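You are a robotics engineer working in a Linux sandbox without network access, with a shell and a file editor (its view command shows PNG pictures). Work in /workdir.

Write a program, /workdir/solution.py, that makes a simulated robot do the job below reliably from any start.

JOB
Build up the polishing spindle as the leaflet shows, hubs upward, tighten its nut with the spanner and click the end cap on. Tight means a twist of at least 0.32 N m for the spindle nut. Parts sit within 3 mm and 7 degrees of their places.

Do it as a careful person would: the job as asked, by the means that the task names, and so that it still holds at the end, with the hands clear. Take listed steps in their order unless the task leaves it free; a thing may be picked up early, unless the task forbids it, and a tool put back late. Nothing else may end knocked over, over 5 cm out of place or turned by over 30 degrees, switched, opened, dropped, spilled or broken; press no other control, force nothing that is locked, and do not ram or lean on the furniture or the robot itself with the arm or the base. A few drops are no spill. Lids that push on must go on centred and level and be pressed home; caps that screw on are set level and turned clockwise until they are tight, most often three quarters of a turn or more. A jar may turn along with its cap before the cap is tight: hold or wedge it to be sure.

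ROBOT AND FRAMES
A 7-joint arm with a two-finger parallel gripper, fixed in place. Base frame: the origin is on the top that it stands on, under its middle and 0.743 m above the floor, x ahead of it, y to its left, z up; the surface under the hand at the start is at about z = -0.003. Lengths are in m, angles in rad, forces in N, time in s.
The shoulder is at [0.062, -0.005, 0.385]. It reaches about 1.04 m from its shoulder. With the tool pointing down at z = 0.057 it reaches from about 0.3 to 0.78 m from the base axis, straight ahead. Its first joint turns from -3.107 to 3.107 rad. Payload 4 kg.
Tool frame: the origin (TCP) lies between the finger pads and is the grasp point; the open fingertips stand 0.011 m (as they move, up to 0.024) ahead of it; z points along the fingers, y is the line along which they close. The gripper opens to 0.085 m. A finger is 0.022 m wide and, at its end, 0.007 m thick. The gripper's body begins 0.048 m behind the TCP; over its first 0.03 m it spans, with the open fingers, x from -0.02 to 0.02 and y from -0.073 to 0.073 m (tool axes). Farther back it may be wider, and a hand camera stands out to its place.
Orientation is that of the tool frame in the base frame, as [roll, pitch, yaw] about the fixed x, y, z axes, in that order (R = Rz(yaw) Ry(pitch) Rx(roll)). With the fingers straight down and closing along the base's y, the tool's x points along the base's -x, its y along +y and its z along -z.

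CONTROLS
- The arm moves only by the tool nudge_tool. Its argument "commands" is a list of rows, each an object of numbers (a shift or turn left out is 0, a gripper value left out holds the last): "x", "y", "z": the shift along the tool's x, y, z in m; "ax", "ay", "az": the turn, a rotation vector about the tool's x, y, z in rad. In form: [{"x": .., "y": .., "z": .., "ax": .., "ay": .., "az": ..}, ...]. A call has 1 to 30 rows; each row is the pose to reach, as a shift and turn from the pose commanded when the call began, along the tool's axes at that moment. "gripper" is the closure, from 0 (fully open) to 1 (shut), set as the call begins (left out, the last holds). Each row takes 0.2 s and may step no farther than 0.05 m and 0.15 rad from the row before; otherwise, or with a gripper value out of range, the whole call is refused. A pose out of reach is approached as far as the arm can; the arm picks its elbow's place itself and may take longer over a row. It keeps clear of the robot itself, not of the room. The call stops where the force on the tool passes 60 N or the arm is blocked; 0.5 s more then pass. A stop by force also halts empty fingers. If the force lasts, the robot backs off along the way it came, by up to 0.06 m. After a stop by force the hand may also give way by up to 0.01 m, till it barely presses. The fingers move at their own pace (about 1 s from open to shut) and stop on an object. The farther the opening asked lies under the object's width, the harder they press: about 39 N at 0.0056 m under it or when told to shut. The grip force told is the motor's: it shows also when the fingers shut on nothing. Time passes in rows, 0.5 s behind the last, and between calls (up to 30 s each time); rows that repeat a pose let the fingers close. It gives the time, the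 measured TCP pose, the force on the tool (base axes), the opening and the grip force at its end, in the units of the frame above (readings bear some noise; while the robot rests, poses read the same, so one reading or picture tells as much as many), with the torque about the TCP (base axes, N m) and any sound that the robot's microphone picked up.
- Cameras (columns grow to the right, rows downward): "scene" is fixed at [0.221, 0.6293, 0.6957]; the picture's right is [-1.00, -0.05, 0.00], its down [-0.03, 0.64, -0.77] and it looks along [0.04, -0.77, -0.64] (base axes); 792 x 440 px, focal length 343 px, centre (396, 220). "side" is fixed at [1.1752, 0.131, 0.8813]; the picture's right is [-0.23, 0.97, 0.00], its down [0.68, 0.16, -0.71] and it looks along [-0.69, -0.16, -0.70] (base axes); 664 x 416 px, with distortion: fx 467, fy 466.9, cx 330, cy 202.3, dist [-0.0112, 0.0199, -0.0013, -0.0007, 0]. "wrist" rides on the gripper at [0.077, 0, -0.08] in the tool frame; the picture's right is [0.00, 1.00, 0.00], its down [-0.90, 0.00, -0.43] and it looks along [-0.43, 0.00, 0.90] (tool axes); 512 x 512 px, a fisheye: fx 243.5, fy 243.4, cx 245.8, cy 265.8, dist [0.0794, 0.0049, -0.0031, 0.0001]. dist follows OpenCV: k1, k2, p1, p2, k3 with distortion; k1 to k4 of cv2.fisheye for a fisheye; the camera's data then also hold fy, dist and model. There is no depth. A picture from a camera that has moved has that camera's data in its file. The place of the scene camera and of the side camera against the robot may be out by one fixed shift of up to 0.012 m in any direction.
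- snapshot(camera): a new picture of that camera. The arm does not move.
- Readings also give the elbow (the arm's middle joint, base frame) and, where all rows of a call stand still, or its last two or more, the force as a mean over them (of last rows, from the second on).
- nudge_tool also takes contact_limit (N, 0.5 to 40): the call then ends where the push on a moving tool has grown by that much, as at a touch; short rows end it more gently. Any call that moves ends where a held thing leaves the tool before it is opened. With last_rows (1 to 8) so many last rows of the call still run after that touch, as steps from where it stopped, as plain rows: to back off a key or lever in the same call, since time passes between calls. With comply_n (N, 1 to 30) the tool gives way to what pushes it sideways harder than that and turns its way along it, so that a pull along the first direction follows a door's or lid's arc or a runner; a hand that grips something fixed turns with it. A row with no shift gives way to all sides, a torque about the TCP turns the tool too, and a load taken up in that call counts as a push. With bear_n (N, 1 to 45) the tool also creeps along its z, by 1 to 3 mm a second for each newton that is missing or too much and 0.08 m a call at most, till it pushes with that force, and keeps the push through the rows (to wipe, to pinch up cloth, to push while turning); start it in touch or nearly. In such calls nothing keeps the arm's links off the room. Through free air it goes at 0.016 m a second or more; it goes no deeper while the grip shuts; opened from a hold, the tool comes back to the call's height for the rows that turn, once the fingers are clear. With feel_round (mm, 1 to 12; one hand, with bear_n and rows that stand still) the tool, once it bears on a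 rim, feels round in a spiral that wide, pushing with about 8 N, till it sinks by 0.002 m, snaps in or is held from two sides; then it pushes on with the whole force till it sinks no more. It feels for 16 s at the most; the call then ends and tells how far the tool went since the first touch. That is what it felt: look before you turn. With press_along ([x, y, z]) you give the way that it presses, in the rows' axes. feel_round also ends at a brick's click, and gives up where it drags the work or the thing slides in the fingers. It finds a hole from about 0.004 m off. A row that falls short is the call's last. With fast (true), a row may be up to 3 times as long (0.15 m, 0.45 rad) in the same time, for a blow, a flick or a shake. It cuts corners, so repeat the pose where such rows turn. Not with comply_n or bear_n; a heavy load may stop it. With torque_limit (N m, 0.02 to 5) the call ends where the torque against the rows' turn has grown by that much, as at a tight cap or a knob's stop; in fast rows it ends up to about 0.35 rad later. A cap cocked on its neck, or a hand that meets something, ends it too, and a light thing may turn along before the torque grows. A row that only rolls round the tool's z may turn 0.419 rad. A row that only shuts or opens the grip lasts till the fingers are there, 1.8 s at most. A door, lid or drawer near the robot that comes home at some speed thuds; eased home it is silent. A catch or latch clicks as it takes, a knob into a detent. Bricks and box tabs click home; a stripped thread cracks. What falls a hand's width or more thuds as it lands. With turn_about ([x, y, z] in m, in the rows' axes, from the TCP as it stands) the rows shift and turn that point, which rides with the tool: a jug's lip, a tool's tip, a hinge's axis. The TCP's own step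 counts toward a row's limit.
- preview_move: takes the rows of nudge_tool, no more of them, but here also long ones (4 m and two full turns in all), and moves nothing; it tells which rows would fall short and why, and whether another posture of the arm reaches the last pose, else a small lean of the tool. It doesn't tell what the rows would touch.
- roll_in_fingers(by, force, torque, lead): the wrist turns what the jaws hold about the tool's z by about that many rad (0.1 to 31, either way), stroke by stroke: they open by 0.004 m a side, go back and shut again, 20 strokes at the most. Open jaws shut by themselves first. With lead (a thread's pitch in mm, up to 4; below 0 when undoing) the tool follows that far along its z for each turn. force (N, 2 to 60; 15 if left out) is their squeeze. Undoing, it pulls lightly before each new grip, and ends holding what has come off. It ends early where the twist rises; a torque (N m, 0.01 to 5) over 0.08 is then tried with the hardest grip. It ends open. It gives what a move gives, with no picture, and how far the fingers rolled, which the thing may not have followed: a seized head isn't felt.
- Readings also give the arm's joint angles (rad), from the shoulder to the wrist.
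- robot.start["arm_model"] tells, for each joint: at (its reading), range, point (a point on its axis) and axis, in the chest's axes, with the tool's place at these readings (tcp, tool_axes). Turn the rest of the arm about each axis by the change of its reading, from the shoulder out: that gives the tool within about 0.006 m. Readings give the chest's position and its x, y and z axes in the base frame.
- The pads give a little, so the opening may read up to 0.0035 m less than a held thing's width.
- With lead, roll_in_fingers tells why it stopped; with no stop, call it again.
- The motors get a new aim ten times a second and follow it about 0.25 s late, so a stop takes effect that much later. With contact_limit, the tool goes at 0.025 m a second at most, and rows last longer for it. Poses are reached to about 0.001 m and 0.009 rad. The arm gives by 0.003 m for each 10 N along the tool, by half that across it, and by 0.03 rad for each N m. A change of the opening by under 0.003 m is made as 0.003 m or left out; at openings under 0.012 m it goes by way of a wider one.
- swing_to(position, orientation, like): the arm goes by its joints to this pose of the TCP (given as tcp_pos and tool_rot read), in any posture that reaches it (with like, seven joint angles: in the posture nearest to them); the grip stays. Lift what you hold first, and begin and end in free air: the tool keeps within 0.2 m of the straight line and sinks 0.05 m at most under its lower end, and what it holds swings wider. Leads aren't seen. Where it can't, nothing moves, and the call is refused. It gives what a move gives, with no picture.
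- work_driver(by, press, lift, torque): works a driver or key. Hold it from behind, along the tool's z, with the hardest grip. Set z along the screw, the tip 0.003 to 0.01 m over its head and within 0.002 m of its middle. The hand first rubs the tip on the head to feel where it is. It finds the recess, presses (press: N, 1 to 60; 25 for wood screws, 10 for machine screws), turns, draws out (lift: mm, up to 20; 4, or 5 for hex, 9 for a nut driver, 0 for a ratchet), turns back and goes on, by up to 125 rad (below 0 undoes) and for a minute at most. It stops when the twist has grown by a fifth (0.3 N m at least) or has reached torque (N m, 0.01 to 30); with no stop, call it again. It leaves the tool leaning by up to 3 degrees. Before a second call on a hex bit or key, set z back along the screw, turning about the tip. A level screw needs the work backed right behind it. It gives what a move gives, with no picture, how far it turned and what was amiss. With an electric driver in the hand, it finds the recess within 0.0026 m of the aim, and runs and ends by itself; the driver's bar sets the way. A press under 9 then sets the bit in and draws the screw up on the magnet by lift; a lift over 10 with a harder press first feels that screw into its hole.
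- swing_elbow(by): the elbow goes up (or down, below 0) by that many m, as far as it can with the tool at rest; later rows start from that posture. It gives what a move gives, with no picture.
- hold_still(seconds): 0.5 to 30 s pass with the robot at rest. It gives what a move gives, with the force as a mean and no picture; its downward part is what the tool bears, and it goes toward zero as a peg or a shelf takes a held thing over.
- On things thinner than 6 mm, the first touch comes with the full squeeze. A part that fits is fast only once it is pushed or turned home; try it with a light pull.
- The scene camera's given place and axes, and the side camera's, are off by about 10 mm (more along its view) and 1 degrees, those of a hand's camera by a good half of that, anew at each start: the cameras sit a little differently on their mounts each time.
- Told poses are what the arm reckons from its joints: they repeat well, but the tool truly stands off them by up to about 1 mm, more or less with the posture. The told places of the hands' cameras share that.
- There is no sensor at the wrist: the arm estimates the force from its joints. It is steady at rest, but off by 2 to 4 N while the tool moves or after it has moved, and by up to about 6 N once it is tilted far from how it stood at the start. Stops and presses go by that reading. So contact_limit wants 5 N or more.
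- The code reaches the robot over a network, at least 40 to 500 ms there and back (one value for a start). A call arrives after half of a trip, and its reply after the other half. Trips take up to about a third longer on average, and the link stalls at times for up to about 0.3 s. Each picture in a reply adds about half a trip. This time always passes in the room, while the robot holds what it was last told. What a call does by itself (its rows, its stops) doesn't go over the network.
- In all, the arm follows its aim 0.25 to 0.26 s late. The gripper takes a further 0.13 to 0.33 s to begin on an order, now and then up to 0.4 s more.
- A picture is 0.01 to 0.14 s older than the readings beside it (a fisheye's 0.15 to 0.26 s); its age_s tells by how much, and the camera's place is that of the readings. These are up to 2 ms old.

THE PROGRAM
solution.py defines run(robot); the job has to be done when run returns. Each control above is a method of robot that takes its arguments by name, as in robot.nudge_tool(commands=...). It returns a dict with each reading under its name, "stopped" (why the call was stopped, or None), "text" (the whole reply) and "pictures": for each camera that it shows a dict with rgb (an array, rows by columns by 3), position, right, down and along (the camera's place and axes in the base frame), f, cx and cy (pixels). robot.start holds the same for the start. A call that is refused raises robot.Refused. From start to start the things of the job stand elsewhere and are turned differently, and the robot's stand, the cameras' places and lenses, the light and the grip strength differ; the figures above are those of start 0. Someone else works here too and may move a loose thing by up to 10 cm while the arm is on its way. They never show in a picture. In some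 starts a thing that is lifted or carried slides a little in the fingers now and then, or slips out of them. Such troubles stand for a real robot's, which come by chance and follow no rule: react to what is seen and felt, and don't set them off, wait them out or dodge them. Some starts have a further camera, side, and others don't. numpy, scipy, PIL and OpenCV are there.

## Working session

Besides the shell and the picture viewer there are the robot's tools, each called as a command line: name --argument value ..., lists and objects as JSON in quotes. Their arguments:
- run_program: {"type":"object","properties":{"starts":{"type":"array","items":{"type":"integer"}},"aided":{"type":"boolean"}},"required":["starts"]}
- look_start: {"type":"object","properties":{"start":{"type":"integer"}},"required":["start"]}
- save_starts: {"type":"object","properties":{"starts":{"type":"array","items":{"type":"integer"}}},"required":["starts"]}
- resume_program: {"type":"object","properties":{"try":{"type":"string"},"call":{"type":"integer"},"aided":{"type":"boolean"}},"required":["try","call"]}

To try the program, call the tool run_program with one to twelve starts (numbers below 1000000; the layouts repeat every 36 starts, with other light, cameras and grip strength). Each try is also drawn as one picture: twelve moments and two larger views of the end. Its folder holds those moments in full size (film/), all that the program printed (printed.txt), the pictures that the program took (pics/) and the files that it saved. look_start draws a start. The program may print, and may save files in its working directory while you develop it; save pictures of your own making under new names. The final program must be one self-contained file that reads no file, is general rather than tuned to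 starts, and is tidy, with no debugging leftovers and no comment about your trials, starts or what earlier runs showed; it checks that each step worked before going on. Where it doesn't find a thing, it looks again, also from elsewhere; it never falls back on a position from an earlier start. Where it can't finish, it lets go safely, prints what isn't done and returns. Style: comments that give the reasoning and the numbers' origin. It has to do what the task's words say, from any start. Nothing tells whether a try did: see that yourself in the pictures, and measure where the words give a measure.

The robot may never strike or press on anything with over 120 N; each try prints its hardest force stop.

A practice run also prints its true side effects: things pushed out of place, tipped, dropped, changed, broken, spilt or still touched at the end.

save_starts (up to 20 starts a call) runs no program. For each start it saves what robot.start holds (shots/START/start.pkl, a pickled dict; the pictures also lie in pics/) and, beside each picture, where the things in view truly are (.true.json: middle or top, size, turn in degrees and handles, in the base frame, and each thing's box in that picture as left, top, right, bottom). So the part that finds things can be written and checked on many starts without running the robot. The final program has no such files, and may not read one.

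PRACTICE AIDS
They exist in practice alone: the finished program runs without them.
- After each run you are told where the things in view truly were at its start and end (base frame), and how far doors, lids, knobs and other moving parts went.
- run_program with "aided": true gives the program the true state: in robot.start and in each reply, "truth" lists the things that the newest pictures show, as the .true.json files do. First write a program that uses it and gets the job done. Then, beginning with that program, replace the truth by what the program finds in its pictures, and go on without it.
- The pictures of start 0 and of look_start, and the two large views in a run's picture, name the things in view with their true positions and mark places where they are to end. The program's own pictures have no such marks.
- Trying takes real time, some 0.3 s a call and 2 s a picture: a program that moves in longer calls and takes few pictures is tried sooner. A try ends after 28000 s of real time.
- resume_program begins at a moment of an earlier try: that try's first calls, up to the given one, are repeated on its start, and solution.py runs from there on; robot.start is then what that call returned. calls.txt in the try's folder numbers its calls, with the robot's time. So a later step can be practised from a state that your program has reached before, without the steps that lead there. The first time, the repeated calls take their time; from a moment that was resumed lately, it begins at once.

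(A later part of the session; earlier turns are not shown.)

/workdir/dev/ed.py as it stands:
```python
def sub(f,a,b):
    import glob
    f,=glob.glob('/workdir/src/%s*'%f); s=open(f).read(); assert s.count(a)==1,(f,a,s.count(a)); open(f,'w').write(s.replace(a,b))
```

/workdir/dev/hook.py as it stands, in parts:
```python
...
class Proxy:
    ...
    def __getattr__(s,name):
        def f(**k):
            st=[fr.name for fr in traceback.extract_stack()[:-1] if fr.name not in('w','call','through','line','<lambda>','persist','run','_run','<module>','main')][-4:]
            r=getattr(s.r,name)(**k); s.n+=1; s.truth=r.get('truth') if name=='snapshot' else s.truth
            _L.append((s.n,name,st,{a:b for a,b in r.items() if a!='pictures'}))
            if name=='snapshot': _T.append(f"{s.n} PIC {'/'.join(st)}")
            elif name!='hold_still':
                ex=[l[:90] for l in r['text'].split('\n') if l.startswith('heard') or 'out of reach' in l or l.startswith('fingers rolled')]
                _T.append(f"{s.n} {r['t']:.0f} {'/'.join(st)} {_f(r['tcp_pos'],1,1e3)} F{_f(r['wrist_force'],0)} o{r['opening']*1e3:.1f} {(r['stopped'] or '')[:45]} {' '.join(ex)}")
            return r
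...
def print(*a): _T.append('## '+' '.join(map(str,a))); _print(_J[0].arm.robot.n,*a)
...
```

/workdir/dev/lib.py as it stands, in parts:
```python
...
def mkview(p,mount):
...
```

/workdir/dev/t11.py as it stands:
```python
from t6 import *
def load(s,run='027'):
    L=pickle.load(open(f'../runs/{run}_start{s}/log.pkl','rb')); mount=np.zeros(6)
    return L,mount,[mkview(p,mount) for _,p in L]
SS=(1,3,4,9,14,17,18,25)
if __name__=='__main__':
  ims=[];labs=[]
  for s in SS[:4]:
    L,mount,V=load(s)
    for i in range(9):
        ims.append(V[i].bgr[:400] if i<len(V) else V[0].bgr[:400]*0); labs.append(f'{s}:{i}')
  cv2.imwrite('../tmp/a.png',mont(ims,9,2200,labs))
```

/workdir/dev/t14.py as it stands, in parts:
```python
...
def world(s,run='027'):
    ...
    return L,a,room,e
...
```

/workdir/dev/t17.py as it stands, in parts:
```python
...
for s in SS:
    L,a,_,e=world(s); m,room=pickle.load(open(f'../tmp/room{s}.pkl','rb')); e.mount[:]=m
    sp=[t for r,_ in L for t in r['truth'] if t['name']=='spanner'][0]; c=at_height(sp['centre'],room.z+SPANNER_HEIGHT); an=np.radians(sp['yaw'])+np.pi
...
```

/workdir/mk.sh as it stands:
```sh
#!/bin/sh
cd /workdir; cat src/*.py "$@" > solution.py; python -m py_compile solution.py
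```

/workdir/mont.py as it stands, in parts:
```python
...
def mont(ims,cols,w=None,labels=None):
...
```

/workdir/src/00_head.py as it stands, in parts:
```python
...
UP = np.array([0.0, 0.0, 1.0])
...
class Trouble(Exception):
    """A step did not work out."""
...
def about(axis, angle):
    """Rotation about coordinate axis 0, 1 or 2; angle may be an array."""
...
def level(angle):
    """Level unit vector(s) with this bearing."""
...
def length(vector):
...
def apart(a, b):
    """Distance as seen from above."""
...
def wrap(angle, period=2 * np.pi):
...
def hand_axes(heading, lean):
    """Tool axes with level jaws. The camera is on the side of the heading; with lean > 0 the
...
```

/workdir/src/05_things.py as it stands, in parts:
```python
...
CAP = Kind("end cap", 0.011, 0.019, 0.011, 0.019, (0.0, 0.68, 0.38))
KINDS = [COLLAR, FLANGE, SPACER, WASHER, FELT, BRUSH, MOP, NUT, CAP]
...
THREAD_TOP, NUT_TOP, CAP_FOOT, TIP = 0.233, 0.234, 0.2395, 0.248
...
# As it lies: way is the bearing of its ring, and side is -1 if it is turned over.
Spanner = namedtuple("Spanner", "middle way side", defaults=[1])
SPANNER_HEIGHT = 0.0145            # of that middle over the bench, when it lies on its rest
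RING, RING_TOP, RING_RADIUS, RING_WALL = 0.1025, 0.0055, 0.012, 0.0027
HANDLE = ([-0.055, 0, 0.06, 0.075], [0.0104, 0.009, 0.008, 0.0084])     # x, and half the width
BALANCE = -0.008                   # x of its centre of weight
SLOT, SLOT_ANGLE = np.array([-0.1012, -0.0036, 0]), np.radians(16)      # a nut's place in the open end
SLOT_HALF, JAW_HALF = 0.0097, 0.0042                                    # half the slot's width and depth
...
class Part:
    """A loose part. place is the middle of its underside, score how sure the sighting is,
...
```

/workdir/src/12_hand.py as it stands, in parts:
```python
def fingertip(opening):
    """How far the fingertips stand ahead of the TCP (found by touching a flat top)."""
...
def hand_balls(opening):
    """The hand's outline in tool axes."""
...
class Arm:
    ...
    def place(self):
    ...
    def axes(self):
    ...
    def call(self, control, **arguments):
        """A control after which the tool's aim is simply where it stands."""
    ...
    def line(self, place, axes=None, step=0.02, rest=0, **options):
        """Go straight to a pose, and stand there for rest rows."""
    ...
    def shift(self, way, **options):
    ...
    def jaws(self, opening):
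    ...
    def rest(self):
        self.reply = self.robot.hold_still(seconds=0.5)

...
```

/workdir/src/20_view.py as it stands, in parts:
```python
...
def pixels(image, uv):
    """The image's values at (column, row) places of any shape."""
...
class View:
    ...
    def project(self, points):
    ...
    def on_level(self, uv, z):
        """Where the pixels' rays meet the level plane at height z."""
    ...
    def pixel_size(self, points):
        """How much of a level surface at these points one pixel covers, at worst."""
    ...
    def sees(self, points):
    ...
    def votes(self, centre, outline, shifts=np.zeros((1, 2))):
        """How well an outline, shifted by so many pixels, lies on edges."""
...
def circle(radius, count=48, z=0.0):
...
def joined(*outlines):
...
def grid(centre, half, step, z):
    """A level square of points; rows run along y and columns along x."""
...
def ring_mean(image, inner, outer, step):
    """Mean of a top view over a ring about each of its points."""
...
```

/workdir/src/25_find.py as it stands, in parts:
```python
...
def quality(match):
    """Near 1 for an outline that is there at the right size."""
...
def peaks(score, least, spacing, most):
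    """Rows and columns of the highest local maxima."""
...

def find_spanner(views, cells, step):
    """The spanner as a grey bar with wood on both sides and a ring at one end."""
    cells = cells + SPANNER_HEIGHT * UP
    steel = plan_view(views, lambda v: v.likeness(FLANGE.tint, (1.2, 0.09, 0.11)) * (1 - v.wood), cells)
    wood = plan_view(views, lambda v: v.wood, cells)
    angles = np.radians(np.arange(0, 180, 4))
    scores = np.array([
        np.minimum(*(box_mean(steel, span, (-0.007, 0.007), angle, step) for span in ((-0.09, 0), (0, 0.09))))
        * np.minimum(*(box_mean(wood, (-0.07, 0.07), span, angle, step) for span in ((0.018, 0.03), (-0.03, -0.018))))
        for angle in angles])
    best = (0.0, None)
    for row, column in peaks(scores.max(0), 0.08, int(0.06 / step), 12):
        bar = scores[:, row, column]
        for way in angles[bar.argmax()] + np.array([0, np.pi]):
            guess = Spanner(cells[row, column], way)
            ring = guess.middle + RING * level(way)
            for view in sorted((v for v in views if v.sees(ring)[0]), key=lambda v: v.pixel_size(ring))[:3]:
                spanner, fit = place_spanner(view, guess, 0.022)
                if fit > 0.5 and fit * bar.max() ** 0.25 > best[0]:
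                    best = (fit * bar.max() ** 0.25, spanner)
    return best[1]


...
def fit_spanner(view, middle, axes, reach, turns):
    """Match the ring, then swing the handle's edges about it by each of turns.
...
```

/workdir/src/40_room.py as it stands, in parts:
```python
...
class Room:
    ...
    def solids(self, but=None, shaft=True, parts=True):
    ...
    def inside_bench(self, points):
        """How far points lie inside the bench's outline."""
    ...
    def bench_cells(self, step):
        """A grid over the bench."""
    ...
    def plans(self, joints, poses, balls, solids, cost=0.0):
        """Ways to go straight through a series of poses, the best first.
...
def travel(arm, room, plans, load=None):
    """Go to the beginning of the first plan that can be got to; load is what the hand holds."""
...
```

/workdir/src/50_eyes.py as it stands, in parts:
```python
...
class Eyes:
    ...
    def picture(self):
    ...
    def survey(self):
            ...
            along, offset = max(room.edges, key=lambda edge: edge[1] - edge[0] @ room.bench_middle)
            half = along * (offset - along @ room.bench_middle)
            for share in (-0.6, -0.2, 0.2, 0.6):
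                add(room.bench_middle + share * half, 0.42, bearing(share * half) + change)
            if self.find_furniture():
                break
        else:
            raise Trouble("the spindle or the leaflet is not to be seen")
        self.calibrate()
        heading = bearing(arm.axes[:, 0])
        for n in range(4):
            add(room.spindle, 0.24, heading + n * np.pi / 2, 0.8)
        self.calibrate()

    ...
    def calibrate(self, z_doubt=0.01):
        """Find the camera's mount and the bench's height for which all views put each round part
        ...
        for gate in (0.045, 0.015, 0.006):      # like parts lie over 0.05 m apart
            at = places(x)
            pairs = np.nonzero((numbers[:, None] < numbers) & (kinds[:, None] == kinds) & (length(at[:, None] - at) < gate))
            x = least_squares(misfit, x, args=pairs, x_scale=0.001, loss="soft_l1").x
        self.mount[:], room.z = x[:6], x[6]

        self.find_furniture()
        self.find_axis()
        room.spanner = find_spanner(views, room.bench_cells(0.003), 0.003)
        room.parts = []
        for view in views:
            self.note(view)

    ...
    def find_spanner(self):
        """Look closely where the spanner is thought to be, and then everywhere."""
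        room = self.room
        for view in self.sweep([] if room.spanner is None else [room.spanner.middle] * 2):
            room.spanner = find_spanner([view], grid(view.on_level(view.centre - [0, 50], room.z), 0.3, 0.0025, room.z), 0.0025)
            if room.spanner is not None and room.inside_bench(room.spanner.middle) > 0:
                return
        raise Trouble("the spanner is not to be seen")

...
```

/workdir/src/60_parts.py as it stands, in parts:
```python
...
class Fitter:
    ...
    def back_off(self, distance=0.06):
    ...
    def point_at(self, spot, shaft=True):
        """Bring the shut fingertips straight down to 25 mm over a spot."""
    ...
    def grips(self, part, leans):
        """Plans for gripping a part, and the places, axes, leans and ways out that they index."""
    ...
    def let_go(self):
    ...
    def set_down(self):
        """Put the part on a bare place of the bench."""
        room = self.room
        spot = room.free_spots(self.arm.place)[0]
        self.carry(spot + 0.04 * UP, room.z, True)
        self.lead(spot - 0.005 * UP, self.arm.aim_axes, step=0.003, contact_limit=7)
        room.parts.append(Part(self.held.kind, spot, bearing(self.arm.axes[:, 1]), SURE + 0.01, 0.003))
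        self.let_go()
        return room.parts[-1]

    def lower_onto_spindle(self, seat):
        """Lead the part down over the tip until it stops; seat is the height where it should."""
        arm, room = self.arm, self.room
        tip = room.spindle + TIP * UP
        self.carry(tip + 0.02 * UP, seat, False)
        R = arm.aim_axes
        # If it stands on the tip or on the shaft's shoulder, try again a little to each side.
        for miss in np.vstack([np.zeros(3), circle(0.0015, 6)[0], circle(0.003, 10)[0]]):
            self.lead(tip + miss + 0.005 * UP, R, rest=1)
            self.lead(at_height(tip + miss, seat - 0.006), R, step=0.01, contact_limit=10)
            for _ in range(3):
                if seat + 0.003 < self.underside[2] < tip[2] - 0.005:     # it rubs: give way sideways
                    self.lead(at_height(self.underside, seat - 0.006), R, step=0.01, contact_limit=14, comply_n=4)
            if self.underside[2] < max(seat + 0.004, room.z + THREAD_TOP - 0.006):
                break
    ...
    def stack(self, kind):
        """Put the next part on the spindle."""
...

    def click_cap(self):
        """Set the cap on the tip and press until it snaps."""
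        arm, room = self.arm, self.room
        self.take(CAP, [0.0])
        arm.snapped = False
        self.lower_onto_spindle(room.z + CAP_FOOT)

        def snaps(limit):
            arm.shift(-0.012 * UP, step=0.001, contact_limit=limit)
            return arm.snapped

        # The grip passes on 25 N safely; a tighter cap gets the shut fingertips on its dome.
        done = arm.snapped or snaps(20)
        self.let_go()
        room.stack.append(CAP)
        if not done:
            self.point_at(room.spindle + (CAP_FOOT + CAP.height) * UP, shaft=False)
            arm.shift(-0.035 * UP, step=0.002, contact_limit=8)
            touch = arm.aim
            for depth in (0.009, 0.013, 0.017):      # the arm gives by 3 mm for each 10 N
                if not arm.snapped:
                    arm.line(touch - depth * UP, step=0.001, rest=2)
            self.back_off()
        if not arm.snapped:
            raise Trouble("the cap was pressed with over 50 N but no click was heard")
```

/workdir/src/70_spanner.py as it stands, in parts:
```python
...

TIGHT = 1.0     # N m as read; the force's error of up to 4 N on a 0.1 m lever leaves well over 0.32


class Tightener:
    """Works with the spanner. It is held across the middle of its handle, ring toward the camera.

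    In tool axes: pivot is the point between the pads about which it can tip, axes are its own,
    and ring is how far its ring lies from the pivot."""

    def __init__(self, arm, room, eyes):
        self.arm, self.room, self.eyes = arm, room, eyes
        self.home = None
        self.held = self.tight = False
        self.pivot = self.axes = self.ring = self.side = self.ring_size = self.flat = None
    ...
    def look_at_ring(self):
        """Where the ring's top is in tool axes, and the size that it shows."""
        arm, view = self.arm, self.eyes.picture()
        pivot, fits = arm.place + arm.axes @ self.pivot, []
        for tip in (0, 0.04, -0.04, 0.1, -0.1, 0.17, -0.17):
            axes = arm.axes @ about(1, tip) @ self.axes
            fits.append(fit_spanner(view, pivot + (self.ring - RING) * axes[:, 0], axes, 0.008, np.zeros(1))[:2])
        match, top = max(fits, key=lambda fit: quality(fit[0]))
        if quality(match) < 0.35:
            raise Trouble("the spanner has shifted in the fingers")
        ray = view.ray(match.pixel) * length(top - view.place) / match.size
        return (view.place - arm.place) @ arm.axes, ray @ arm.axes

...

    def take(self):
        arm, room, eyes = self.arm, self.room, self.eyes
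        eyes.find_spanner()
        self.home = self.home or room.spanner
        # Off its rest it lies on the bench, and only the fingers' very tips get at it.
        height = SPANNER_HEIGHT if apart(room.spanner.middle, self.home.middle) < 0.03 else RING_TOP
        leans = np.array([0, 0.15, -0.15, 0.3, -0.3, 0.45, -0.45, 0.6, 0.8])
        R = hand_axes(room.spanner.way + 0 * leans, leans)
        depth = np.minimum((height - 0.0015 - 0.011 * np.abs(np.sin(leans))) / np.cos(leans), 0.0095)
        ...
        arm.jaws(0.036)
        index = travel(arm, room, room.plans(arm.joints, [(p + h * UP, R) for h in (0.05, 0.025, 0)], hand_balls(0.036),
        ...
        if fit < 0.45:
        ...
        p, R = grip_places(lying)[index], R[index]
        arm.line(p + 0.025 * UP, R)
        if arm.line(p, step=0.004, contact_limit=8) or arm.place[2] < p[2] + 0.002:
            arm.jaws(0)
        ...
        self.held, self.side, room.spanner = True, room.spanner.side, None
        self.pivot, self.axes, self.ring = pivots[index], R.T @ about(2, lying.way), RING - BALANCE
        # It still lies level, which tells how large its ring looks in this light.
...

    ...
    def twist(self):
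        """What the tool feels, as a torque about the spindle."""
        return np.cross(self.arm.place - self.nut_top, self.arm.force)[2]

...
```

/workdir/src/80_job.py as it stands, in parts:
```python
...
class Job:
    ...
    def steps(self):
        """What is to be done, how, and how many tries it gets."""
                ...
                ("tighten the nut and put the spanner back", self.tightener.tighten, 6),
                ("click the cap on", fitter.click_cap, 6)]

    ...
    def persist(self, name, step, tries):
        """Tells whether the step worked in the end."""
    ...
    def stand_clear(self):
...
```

```bash
cd /workdir; ls runs/028_start4/pics | grep png | tail -3; cat > pm.py <<'E'
import sys,cv2,glob
from mont import mont
cols,width=int(sys.argv[1]),int(sys.argv[2]); ims=[];labs=[]
for a in sys.argv[3:]:
    r,ns=a.split(':'); run,s=r.split('_')
    for n in ns.split(','):
        ims.append(cv2.imread(f'/workdir/runs/{int(run):03d}_start{s}/pics/{int(n):03d}_wrist.png')[:440]); labs.append(f'{s}:{n}')
cv2.imwrite('/workdir/tmp/a.png',mont(ims,cols,width,labs))
E
python pm.py 4 2000 28_1:355,359 28_4:433,436,474,511,516,535; cd dev; python - <<'E'
import pickle
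L=pickle.load(open('../runs/028_start1/log.pkl','rb'))['log']
for n,name,st,r in L:
    if name=='snapshot' and 350<n<385: print(n,[[t[k] for k in('centre','foot_top_z','tilt','yaw')] for t in r['truth'] if t['name']=='spanner'])
E
```

```text
696_wrist.png
700_wrist.png
705_wrist.png
352 []
355 [[[0.248, 0.095, 0.013], [0.007, 0.019], 2, -121.0]]
359 [[[0.248, 0.095, 0.013], [0.007, 0.019], 2, -121.0]]
369 []
372 []
376 [[[0.247, 0.095, 0.013], [0.007, 0.019], 2, -121.0]]
381 [[[0.247, 0.095, 0.013], [0.007, 0.019], 2, -121.0]][ WARN:0@0.012] global loadsave.cpp:275 findDecoder imread_('/workdir/runs/028_start1/pics/355_wrist.png'): can't open/read file: check file path/integrity
Traceback (most recent call last):
  File "/workdir/pm.py", line 7, in <module>
    ims.append(cv2.imread(f'/workdir/runs/{int(run):03d}_start{s}/pics/{int(n):03d}_wrist.png')[:440]); labs.append(f'{s}:{n}')
               ~~~~~~~~~~~~~~~~~~~~~~~~~~~~~~~~~~~~~~~~~~~~~~~~~~~~~~~~~~~~~~~~~~~~~~~~~~~~~~~~^^^^^^
TypeError: 'NoneType' object is not subscriptable
```

View /workdir/tmp/a.png

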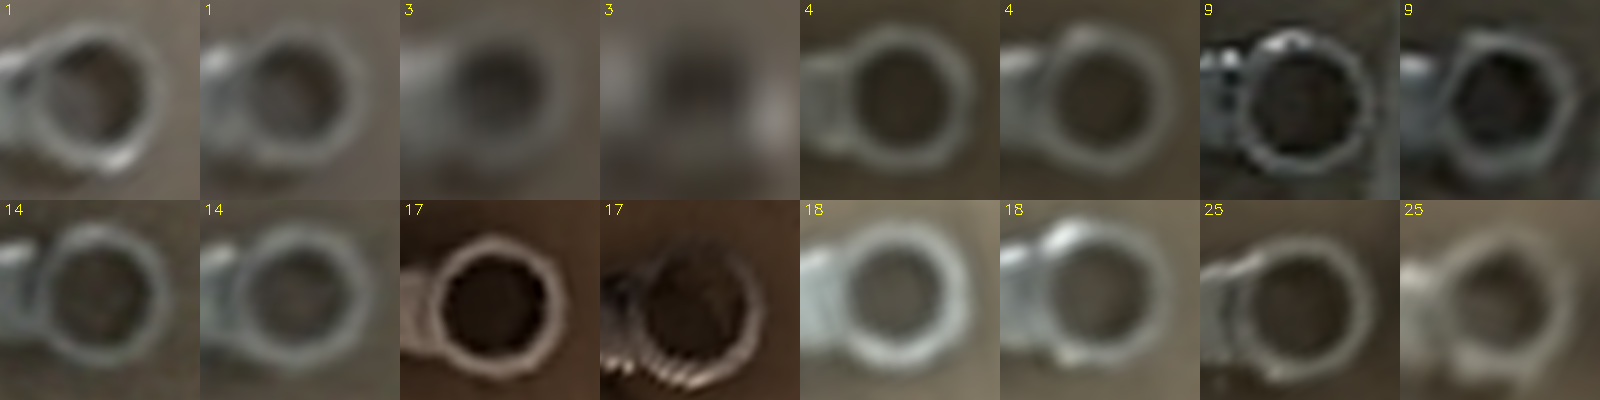

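```bash
cd /workdir; cat > pm.py <<'E'
import sys,cv2,glob,pickle
from mont import mont
def paths(r):
    run,s=r.split('_'); d,=glob.glob(f'/workdir/runs/{int(run):03d}_start{s}'); L=pickle.load(open(d+'/log.pkl','rb'))['log']
    F=sorted(glob.glob(d+'/pics/*_wrist.png'),key=lambda f:int(f.split('/')[-1].split('_')[0])); N=[l[0] for l in L if l[1]=='snapshot']
    return dict(zip([0]+N,F[:1]+F[len(F)-len(N):]))
if __name__=='__main__':
  cols,width=int(sys.argv[1]),int(sys.argv[2]); ims=[];labs=[]
  for a in sys.argv[3:]:
    r,ns=a.split(':'); P=paths(r)
    for n in ns.split(','):
        ims.append(cv2.imread(P[int(n)])[:440]); labs.append(f"{r.split('_')[1]}:{n}")
  cv2.imwrite('/workdir/tmp/a.png',mont(ims,cols,width,labs))
E
python pm.py 4 2000 28_1:355,359 28_4:433,436,474,511,516,535; grep -c -i refus runs/028_start4/calls.txt; grep -i refus runs/028_start4/calls.txt | head -3; tail -1 runs/028_start4/calls.txt
```

```text
0
650 1485.8 s snapshot
```

View /workdir/tmp/a.png

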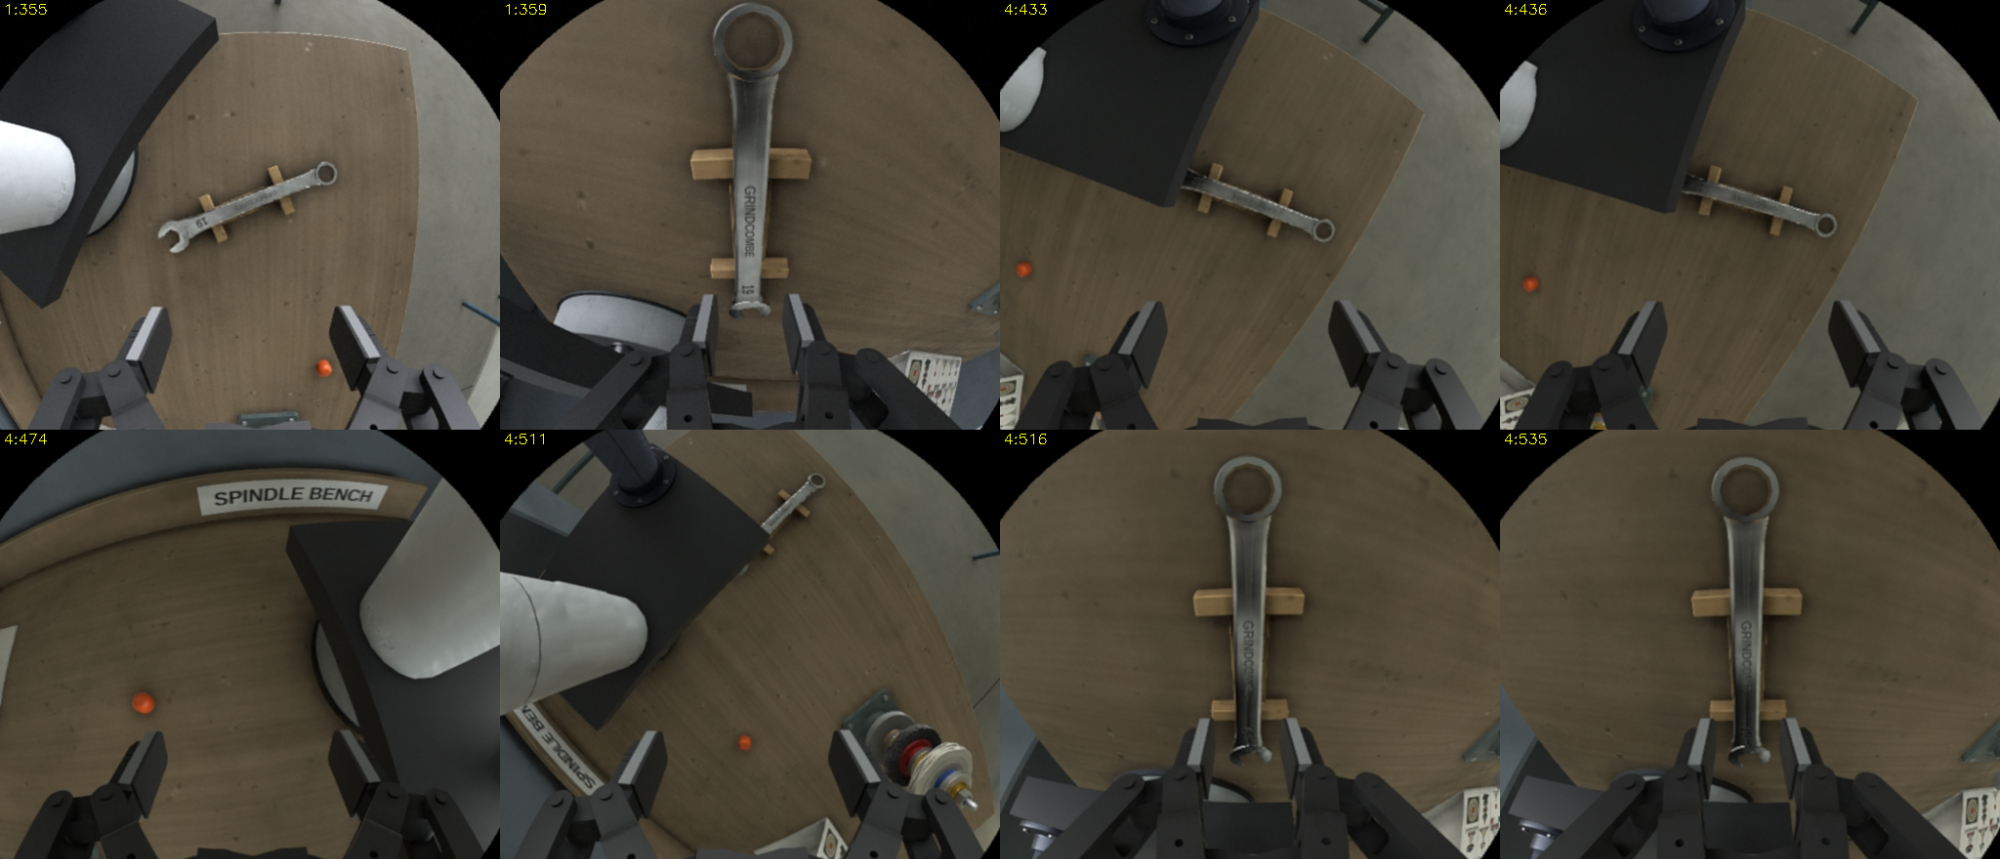

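```bash
cd /workdir/dev; python - <<'E'
s=open('../src/25_find.py').read()
i=s.index('def find_spanner(')
s=s[:i]+'''def ring_outline(view, top, axes=np.eye(3)):
    """Both edges of the spanner's ring; blur makes its wall look 2.8 pixels thick at least."""
    wall = max(RING_WALL, 2.8 * length(top - view.place) / view.focal[0])
    return tuple(side @ axes.T for side in joined(circle(RING_RADIUS + wall / 2), circle(RING_RADIUS - wall / 2)))


def find_spanner(view, z):
    """The spanner in a picture, or None. Its steel mirrors any colour, so this goes by edges:
    a ring from which two long edges run off, with wood on both sides."""
    height = view.place[2] - z
    step = max(height / 250, 0.001)
    uv = view.project(grid(view.place, 1.3 * height + 0.04, step, z + SPANNER_HEIGHT))
    slope = np.hypot(length(view.slope_u), length(view.slope_v))
    edges = pixels(slope / (slope + 0.12), uv)
    rings = ((ring_mean(edges, 0.009, 0.015, step) - ring_mean(edges, 0.02, 0.027, step))
             * np.minimum(ring_mean(pixels(view.wood, uv), 0.02, 0.03, step) / 0.5, 1) * pixels(view.clear, uv))
    found = [spanner_at(view, uv[row, column], z, SPANNER_HEIGHT) for row, column in peaks(rings, 0.05, int(0.03 / step), 15)]
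    best = max(found, key=lambda spanner: spanner.score, default=None)
    if best is None or best.score < 0.2:
        return None
    # With no sign of its rest's two blocks under it, it lies on the bench itself.
    blocks = [(x + side, y, -0.003) for x in (-0.045, 0.045) for side in (-0.006, 0.006) for y in (-0.026, -0.02, 0.02, 0.026)]
    shifts = np.mgrid[-3:4, -3:4].reshape(2, -1).T
    if view.votes(best.middle, straight(blocks, best.way, np.pi / 2), shifts).max() < 0.3:
        best = spanner_at(view, view.project(best.middle + RING * level(best.way) + RING_TOP * UP), z, RING_TOP)
    return best


def straight(points, angle, slant=0.0):
    """An outline of edges that all run at one slant to x, turned about the vertical."""
    return np.array(points) @ about(2, angle).T, np.tile(level(angle + slant), (len(points), 1))


def spanner_at(view, pixel, z, height):
    """The spanner that fits best with its ring near a pixel and its middle this high over the bench."""
    top = view.on_level(pixel, z + height + RING_TOP)
    match = view.match(top, ring_outline(view, top), 0.005)
    ring = view.on_level(match.pixel, top[2]) - RING_TOP * UP

    ways, x = np.radians(np.arange(0, 360, 0.25)), np.linspace(-0.04, 0.075, 20)
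    along, across = level(ways)[:, None], level(ways + np.pi / 2)[:, None]
    spine, sides = ring + (x - RING)[:, None] * along, []
    for out in (across, -across):
        points = spine + np.interp(x, *HANDLE)[:, None] * out
        uv = view.project(points)
        tangent = view.project(points + 1e-4 * along) - uv
        edge = view.edge(uv, tangent[..., ::-1] * [1, -1] / length(tangent)[..., None])
        wood = pixels(view.wood, view.project(points + 0.012 * out))
        sides.append((edge / (edge + 0.12)).mean(1) * np.minimum(wood.mean(1) / 0.6, 1))
    handle = ndimage.gaussian_filter1d(np.sqrt(sides[0] * sides[1]), 1.5, mode="wrap")
    way = ways[handle.argmax()]
    middle = ring - RING * level(way)

    slot = [(x, y, JAW_HALF) for x in np.linspace(0, 0.012, 8) for y in (-SLOT_HALF, SLOT_HALF)]
    right, wrong = (view.votes(middle + about(2, way) @ (SLOT * [1, side, 1]), straight(slot, way + np.pi + side * SLOT_ANGLE))
                    for side in (1, -1))
    # Its open end may be hidden under the robot's stand; it lies right side up there.
    return Spanner(middle, way, -1 if wrong > right + 0.15 else 1, quality(match) * (handle.max() - np.median(handle)))


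'''
open('../src/25_find.py','w').write(s)
from ed import sub
sub('05','''Spanner = namedtuple("Spanner", "middle way side", defaults=[1])''','''Spanner = namedtuple("Spanner", "middle way side score")''')
E
cat > t18.py <<'E'
from t14 import *
from pm import paths
def cases():
    for s in SS:
        L,a,_,e=world(s); m,room=pickle.load(open(f'../tmp/room{s}.pkl','rb')); e.mount[:]=m
        sp=[t for r,_ in L for t in r['truth'] if t['name']=='spanner'][0]
        for n,v in enumerate(e.views): yield f'{s}.{n}',v,sp,room.z
    for s,ns in ((1,(355,359)),(4,(433,436,440,443,446,449,453,457,461,465,469,474,511,516,535))):
        P=paths(f'28_{s}'); D=pickle.load(open(f'../runs/028_start{s}/log.pkl','rb')); st=D['states'][1]
        sp=[t for l in D['log'] for t in l[3].get('truth',[]) if t['name']=='spanner'][0]
        for n in ns: yield f'{s}:{n}',mkview(pic(P[n]),st['mount']),sp,st['z']
exec(open('../src/25_find.py').read().replace('best.score < 0.2','best.score < 0').replace("    if view.votes(best.middle, st","    find_spanner.b=[view.votes(best.middle+d*level(best.way), straight(blocks, best.way, np.pi / 2), shifts).max() for d in (0,.04)]\n    if view.votes(best.middle, st"))
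F=[]; t0=time.time();k=0
for lab,v,sp,z in cases():
    f=find_spanner(v,z); c=np.array(sp['centre']); r=c-RING*level(np.radians(sp['yaw'])); vis=v.sees(np.array([c,r])).all() and v.pixel_size(r)<.0045; k+=1
    if f and apart(f.middle,c)<.015: print(lab,'g%.1f'%(v.pixel_size(r)*1e3),'%.2f'%f.score,(((f.middle-c)@about(2,f.way))*1e3).round().astype(int),np.degrees(wrap(f.way+np.pi-np.radians(sp['yaw']))).round(),f.side,np.round(find_spanner.b,2),end=' | ')
    else:
        if vis: print('MISS',lab,'g%.1f'%(v.pixel_size(r)*1e3),end=' | ')
        if f: F.append((round(float(f.score),2),lab))
print(sorted(F)[-8:],(time.time()-t0)/k)
E
python t18.py
```

```text
1.0 g4.1 0.43 [ 0  4 -1] -1.0 1 [0.72 0.23] | MISS 1.1 g4.1 | MISS 1.3 g3.4 | 3.2 g3.7 0.13 [ -5 -10  -1] -176.0 1 [0.6  0.28] | 4.0 g2.1 0.52 [0 1 0] -0.0 1 [0.7  0.16] | 4.1 g3.2 0.43 [0 2 0] -1.0 1 [0.54 0.2 ] | 4.2 g3.7 0.44 [0 3 0] -2.0 -1 [0.58 0.28] | 9.1 g3.3 0.49 [0 2 0] -2.0 1 [0.75 0.28] | 9.3 g3.0 0.35 [1 2 0] -2.0 1 [0.76 0.21] | 14.0 g3.3 0.47 [-1  3  0] -2.0 1 [0.74 0.2 ] | MISS 14.2 g4.1 | 14.3 g2.3 0.53 [0 3 0] -1.0 1 [0.73 0.19] | 17.0 g2.7 0.43 [-2  0  0] -1.0 1 [0.75 0.17] | 17.1 g3.0 0.17 [-2 -4  0] 1.0 1 [0.76 0.21] | 17.2 g3.4 0.15 [0 5 0] -5.0 1 [0.67 0.22] | 17.3 g2.0 0.53 [-1  1  0] -1.0 1 [0.77 0.13] | MISS 17.4 g2.6 | 18.0 g2.7 0.52 [-1  3 -1] -1.0 1 [0.69 0.14] | MISS 18.2 g4.4 | 18.3 g2.9 0.41 [ 0  2 -1] -0.0 1 [0.74 0.11] | MISS 25.0 g4.3 | MISS 25.1 g4.4 | 25.3 g2.8 0.40 [0 0 0] -1.0 1 [0.73 0.25] | 1:355 g1.3 0.46 [-2  2  0] -0.0 1 [0.74 0.1 ] | 1:359 g0.4 0.37 [-1  2  0] -0.0 1 [0.54 0.09] | 4:433 g1.3 0.41 [0 1 0] -1.0 1 [0.74 0.11] | 4:436 g1.3 0.43 [0 2 0] -1.0 1 [0.74 0.12] | 4:511 g2.4 0.43 [0 2 0] -1.0 1 [0.57 0.11] | 4:516 g0.5 0.32 [0 2 0] -1.0 1 [0.57 0.07] | 4:535 g0.5 0.33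 [0 1 0] -1.0 1 [0.55 0.08] | [(0.14, '18.4'), (0.15, '25.1'), (0.16, '14.5'), (0.16, '25.4'), (0.16, '4.4'), (0.17, '9.0'), (0.17, '9.2'), (0.18, '4:465')] 0.629475462302733
```

```bash
cd /workdir/dev; python - <<'E'
from ed import sub
sub('25','best.score < 0.2:','best.score < 0.25:')
sub('25','''    if view.votes(best.middle, straight(blocks, best.way, np.pi / 2), shifts).max() < 0.3:
        best = spanner_at(view, view.project(best.middle + RING * level(best.way) + RING_TOP * UP), z, RING_TOP)
    return best
''','''    if view.votes(best.middle, straight(blocks, best.way, np.pi / 2), shifts).max() > 0.38:
        return best._replace(side=1)        # its open end may be hidden under the robot's stand
    return spanner_at(view, view.project(best.middle + RING * level(best.way) + RING_TOP * UP), z, RING_TOP)
''')
sub('25','''    # Its open end may be hidden under the robot's stand; it lies right side up there.
''','')
sub('50','''        room.spanner = find_spanner(views, room.bench_cells(0.003), 0.003)
''','')
sub('50','''        self.calibrate()
        heading = bearing''','''        self.calibrate()
        room.spanner = max(filter(None, (find_spanner(view, room.z) for view in self.views)),
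                           key=lambda spanner: spanner.score, default=None)
        heading = bearing''')
sub('50','''            room.spanner = find_spanner([view], grid(view.on_level(view.centre - [0, 50], room.z), 0.3, 0.0025, room.z), 0.0025)
            if room.spanner is not None and room.inside_bench(room.spanner.middle) > 0:
                return
''','''            spanner = find_spanner(view, room.z)
            if spanner and room.inside_bench(spanner.middle) > 0:
                room.spanner = spanner
                return
''')
sub('70','''            fits.append(fit_spanner(view, pivot + (self.ring - RING) * axes[:, 0], axes, 0.008, np.zeros(1))[:2])
''','''            top = pivot + axes @ [self.ring, 0, RING_TOP]
            fits.append((view.match(top, ring_outline(view, top, axes), 0.008), top))
''')
s=open('../src/70_spanner.py').read()
i=s.index('    def take(self):'); j=s.index('        arm.line(p + 0.025 * UP, R)')
s=s[:i]+'''    def grips(self, spanner):
        """Places and axes of the tool, and pivots, for gripping it at each lean."""
        R = hand_axes(spanner.way + 0 * SPANNER_LEANS, SPANNER_LEANS)
        # The fingertips stay over the bench, and over the rest's spine, which is wider than the handle.
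        below = min(spanner.middle[2] - self.room.z - 0.001, 0.008)
        depth = (below - 0.011 * np.abs(np.sin(SPANNER_LEANS))) / np.cos(SPANNER_LEANS)
        pivots = np.outer(fingertip(0.018) - depth, UP)
        return spanner.middle + BALANCE * level(spanner.way) - np.einsum("nij,nj->ni", R, pivots), R, pivots

    def take(self):
        arm, room, eyes = self.arm, self.room, self.eyes
        eyes.find_spanner()
        p, R, _ = self.grips(room.spanner)
        arm.jaws(0.036)
        index = travel(arm, room, room.plans(arm.joints, [(p + h * UP, R) for h in (0.06, 0.025, 0)], hand_balls(0.036),
                                             room.solids(room.spanner), 3 * np.abs(SPANNER_LEANS))).index
        lying = find_spanner(eyes.picture(), room.z)
        if not lying or apart(lying.middle, room.spanner.middle) > 0.012 or abs(wrap(lying.way - room.spanner.way)) > 0.1:
            room.spanner = lying or room.spanner
            raise Trouble("the spanner is not where it was seen")
        p, R, pivot = (choices[index] for choices in self.grips(lying))
'''+s[j:]
open('../src/70_spanner.py','w').write(s)
sub('70','''        self.pivot, self.axes, self.ring = pivots[index],''','''        self.home = self.home or lying
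        self.pivot, self.axes, self.ring = pivot,''')
sub('70','''

class Tightener:''','''
SPANNER_LEANS = np.array([0, 0.15, -0.15, 0.3, -0.3, 0.45, -0.45, 0.6])


class Tightener:''')
sub('12','''        self.reply = self.robot.hold_still(seconds=0.5)''','''        self.call("hold_still", seconds=0.5)''')
s=open('hook.py').read()
s=s.replace("'<module>','main')","'<module>','main','_run_code','_run_module_as_main')")
open('hook.py','w').write(s)
E
cat > res.py <<'E'
# usage: res.py run_start stepname  -> writes dev/_res.py, prints call number
import sys,pickle,glob,base64
run,s=sys.argv[1].split('_'); d=f'/workdir/runs/{int(run):03d}_start{s}'; D=pickle.load(open(d+'/log.pkl','rb')); k=int(sys.argv[2]); st=D['states'][k]
print(d,'call',st['n'],st['stack'][-1:])
blob=base64.b64encode(pickle.dumps((st,D['start']))).decode()
open('/workdir/dev/_res.py','w').write(f'''
import base64
_st,_start=pickle.loads(base64.b64decode("{blob}"))
def _job(robot):
    s=dict(_start); s.update({{k:v for k,v in robot.hold_still(seconds=.5).items() if 'chest' not in k}}); s['pictures']=robot.snapshot(camera='wrist')['pictures']; robot.start=s
    job=Job(robot); r=job.room; KN={{k.name:k for k in KINDS}}; job.eyes.mount[:]=_st['mount']
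    for k in ('z','spindle','plate_angle','board','walls','edges'): setattr(r,k,_st[k])
    r.parts=[Part(KN[p[0]],*p[1:]) for p in _st['parts']]; r.stack=[KN[k] for k in _st['stack']]; r.spanner=_st['spanner'] and Spanner(*_st['spanner'][:3],.5)
    return job
def _run(robot):
    job=_job(robot); steps=job.steps()[{k+1}:{sys.argv[3] if len(sys.argv)>3 else ''}]
    while steps and job.persist(*steps[0]): steps.pop(0)
    job.stand_clear(); print('left',len(steps))
''')
E
python res.py 28_1 15; ../mk.sh dev/hook.py dev/_res.py; sed -n 343,345p ../runs/028_start1/calls.txt
```

```text
/workdir/runs/028_start1 call 345 ['spindle nut']
343 798.3 s nudge_tool
344 799.4 s hold_still
345 799.5 s snapshot
```

resume_program --try "028_start1" --call 345 --aided true

```text
start 1: the program ran to its end; ended at 945 s after 85 calls; force stops 0; side effects: none; picture: runs/029_start1/film.png
truly, at the start (base frame, m): shaft collar middle [0.722, -0.416, 0.004], turned 160.0 degrees; flange middle [0.744, -0.215, 0.003], turned 122.0 degrees; felt wheel middle [0.783, -0.574, 0.012], turned -75.0 degrees; flange middle [0.423, -0.115, 0.003], turned -158.0 degrees; spacer middle [0.522, -0.453, 0.007], turned -39.0 degrees; flange middle [0.815, -0.333, 0.003], turned -29.0 degrees; brush wheel middle [0.591, -0.381, 0.012], turned -69.0 degrees; flange middle [0.637, -0.092, 0.003], turned -50.0 degrees; spacer middle [0.413, -0.003, 0.007], turned -50.0 degrees; flange middle [0.687, -0.154, 0.003], turned 114.0 degrees; mop wheel middle [0.326, -0.036, 0.012], turned -131.0 degrees; flange middle [0.359, -0.238, 0.003], turned -152.0 degrees; thrust washer middle [0.528, 0.075, 0.002], turned -70.0 degrees; spindle nut middle [0.488, -0.092, 0.003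], turned -65.0 degrees; end cap middle [0.495, -0.03, 0.008], turned -27.0 degrees
truly, at the end (base frame, m): shaft collar middle [0.527, -0.209, 0.034], turned -149.0 degrees; flange middle [0.527, -0.209, 0.082], turned 142.0 degrees; felt wheel middle [0.527, -0.209, 0.063], turned 2.0 degrees; flange middle [0.527, -0.209, 0.209], turned -139.0 degrees; spacer middle [0.528, -0.209, 0.095], turned -49.0 degrees; flange middle [0.528, -0.209, 0.045], turned 20.0 degrees; brush wheel middle [0.527, -0.209, 0.127], turned -79.0 degrees; flange middle [0.528, -0.209, 0.146], turned -81.0 degrees; spacer middle [0.528, -0.209, 0.159], turned -30.0 degrees; flange middle [0.528, -0.209, 0.109], turned 94.0 degrees; mop wheel middle [0.527, -0.209, 0.191], turned -112.0 degrees; flange middle [0.527, -0.209, 0.172], turned -110.0 degrees; thrust washer middle [0.527, -0.208, 0.218], turned -90.0 degrees; spindle nut middle [0.527, -0.209, 0.227], turned -120.0 degrees; end cap middle [0.527, -0.209, 0.246], turned -77.0 degrees
85 left 0
```

```bash
cd /workdir/runs; cat 029_start1/trace.txt | grep -v swing | grep -v 'stroke \[' | cut -c1-190 | awk '/# twist/{printf "%s %s ",$3,$4; next}1' | sed 's/np.float64//g' | tail -n +6
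```

```text
# look_at_nut ((22.3), -98.0)
12 PIC find_spanner/sweep/look/picture
# find_spanner Spanner(middle=array([0.2469, 0.0945, 0.0126]), way=(1.0253809355466685), side=1, score=(0.5137922285440235))
13 826 tighten/take/jaws [186.2 106.2 412.9] F[-0 0 -0] o36.0  
16 PIC tighten/take/picture
17 833 tighten/take [245.8 95.0 55.6] F[-1 -1 1] o36.0  
18 835 tighten/take [246.1 95.2 31.1] F[-1 -1 1] o36.0  
19 836 tighten/take/jaws [246.1 95.2 31.0] F[-1 -1 2] o18.0  
21 PIC tighten/take/look_at_ring/picture
22 839 tighten/take [246.2 95.8 49.3] F[0 -2 -2] o18.0  
23 840 tighten/take [246.2 95.8 49.1] F[0 -1 -2] o18.0  
24 843 tighten/take [245.7 96.5 201.2] F[-1 -2 -3] o18.0  
27 PIC stroke/follow_ring/look_at_ring/picture
# follow_ring ring 0.1111 size 1.022 mid[511.8 -106.8 277.9] pitch 0.1 yaw -83.9 [[0.513, -0.106, 0.279], [0.272, 0.285], 1, -83.0]
((0.13), 0.26) ((0.24), 0.34) ((0.28), 0.19) ((0.52), 0.21) ((0.26), 0.14) ((0.45), 0.36) ((0.44), 0.43) ((0.49), 0.39) ((0.55), 0.45) ((0.58), 0.55) ((0.5), 0.43) ((0.47), 0.28) ((0.44), 0.42) ((0.93), 0.62) ((1.54), 0.85) 50 892 tighten/put_back [246.2 94.6 48.9] F[-2 -3 -1] o18.0  
51 892 tighten/put_back [246.2 94.4 49.1] F[-2 -3 -1] o18.0  
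52 894 tighten/put_back [246.2 94.6 31.1] F[-2 -2 0] o18.0  
53 895 tighten/put_back/jaws [246.1 94.6 31.1] F[-2 -1 1] o35.6  
54 896 tighten/put_back/shift [246.6 94.5 81.1] F[-1 -2 -1] o35.6  
# persist ('tighten the nut and put the spanner back', True, 54)
55 898 click_cap/take/pick/jaws [246.3 94.3 81.0] F[-2 -2 -1] o32.4  
58 PIC click_cap/take/pick/picture
59 904 click_cap/take/pick [495.9 -29.5 40.0] F[-2 -0 1] o32.4  
60 905 click_cap/take/pick [495.7 -29.6 34.1] F[-2 0 0] o32.4  
61 908 click_cap/take/pick [495.5 -29.5 21.3] F[1 -2 1] o32.4 stopped in row 8: the force on the tool chang 
62 909 click_cap/take/pick [495.7 -30.2 23.4] F[-0 -2 -1] o32.4  
63 910 click_cap/take/pick/jaws [495.8 -30.2 22.7] F[-1 -2 -1] o22.0  
64 912 click_cap/take/pick [495.5 -30.2 83.1] F[-1 -2 -1] o22.0  
# pick end cap at[495 -30 -2] off[-0.6 -0.0 24.6] lean 0.0
67 917 click_cap/lower_onto_spindle/carry [526.9 -209.3 291.2] F[-0 -0 1] o22.0  
69 PIC click_cap/lower_onto_spindle/carry/picture
# carry end cap off[-0.6 -0.0 24.6] err[-0.0 0.3 -0.3] tilt 1
70 919 click_cap/lower_onto_spindle/lead [526.9 -209.2 275.2] F[-2 -2 -1] o22.0  
71 920 click_cap/lower_onto_spindle/lead [526.8 -209.3 262.3] F[-2 -1 1] o22.0 stopped in row 2: the force on the tool chang 
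# lower_onto_spindle end cap [-0.1 0.2 0.1] sp[527.0 -208.9 -1.9]
72 924 click_cap/snaps/shift [526.8 -209.3 262.3] F[-1 -1 0] o22.0 stopped in row 13: the force on the tool chan 
73 925 click_cap/let_go/jaws [526.8 -209.3 261.9] F[-0 -1 -0] o33.8  
74 926 click_cap/let_go/back_off/shift [527.1 -209.3 322.7] F[-2 -1 -3] o33.8  
75 928 click_cap/point_at/jaws [527.2 -209.4 321.5] F[-2 -1 -3] o0.0  
77 930 click_cap/point_at [526.5 -208.7 306.0] F[-1 -2 1] o0.0  
78 934 click_cap/shift [526.9 -209.0 280.5] F[-2 -0 2] o0.0 stopped in row 17: the force on the tool chan 
79 937 click_cap [527.2 -209.0 280.1] F[-4 1 14] o0.0  
80 939 click_cap [527.4 -208.7 279.4] F[-7 1 20] o0.0  heard: snap
81 940 click_cap/back_off/shift [526.4 -208.4 327.3] F[-0 -0 -2] o0.0  
# persist ('click the cap on', True, 81)
82 942 stand_clear/look/jaws [526.8 -208.6 327.4] F[-2 -0 1] o85.3  
85 PIC stand_clear/look/picture
## left 0
```

View /workdir/runs/029_start1/film.png

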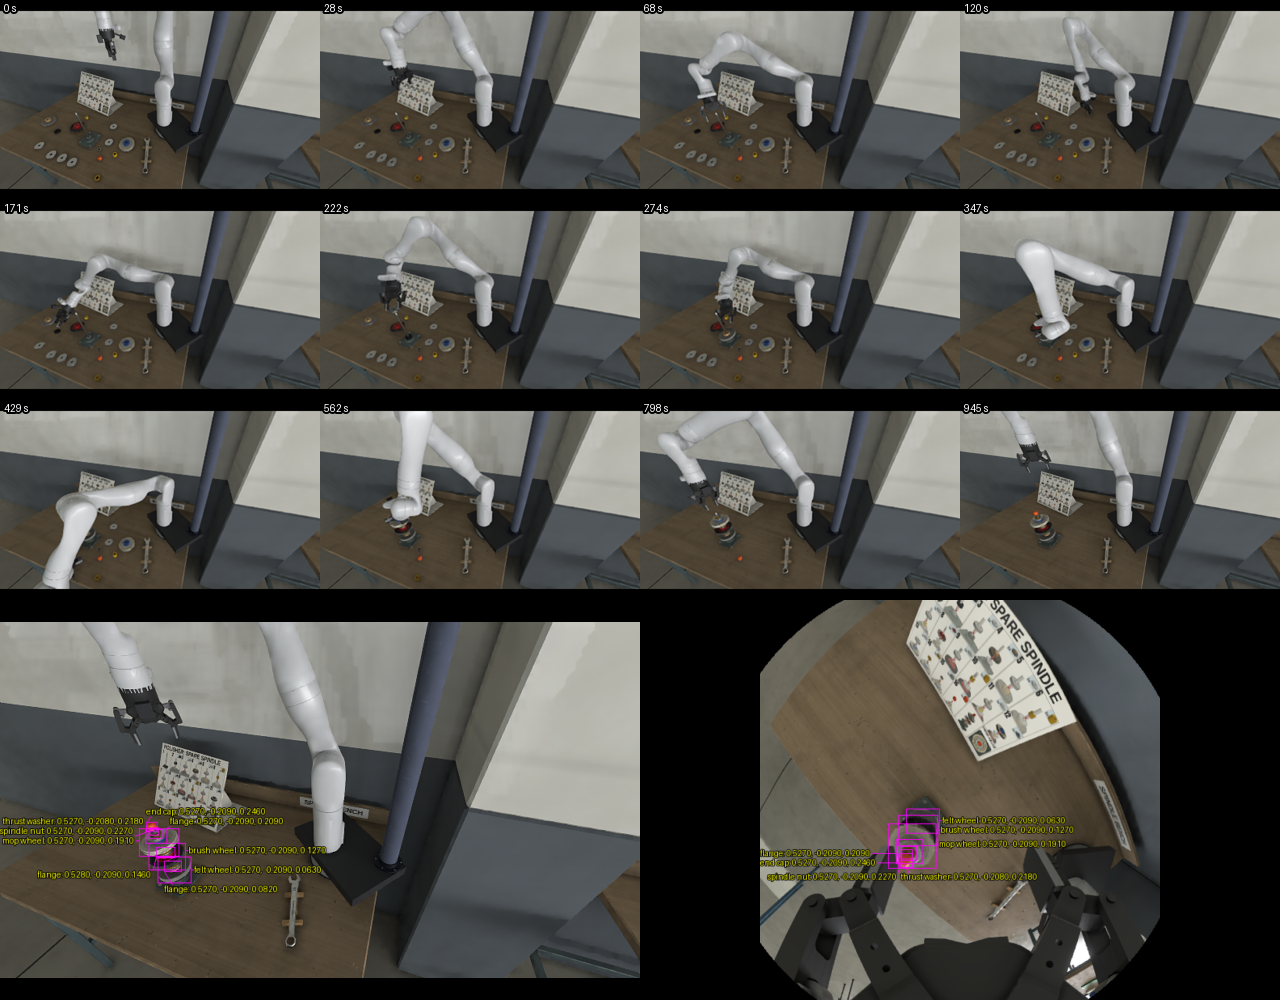

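```bash
cd /workdir/dev; python - <<'E'
from ed import sub
s=open('../src/60_parts.py').read()
i=s.index('\n        def snaps(limit):')
s=s[:i]+'''        self.let_go()
        room.stack.append(CAP)

    def press_cap(self):
        """Press on the cap's dome with the shut fingertips, harder and harder until it clicks."""
        arm = self.arm
        self.point_at(self.room.spindle + (CAP_FOOT + CAP.height) * UP, shaft=False)
        arm.shift(-0.035 * UP, step=0.002, contact_limit=8)
        for _ in range(14):
            if not arm.snapped and length(arm.force) < 48:      # push fits take 45 N at most
                arm.shift(-0.003 * UP, step=0.001, rest=2)
        self.back_off()
        if not arm.snapped:
            raise Trouble("no click was heard")


'''
open('../src/60_parts.py','w').write(s)
sub('60','''    def click_cap(self):
        """Set the cap on the tip and press until it snaps."""
''','''    def set_cap(self):
''')
sub('80','''("click the cap on", fitter.click_cap, 6)]''','''("set the cap on the tip", fitter.set_cap, 6),
                ("click the cap home", fitter.press_cap, 2)]''')
sub('70','self.arm.force)[2]','self.arm.force)[2] + self.arm.reply["ft_torque"][2]')
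sub('70',"TIGHT = 1.0     # N m as read; the force's error of up to 4 N on a 0.1 m lever leaves well over 0.32","# As read. The readings' errors (4 N on a lever of 0.1 m, and 0.3 N m) leave well over 0.32 N m.\nTIGHT = 1.2")
E
../mk.sh dev/hook.py
```

```text
(no output)
```

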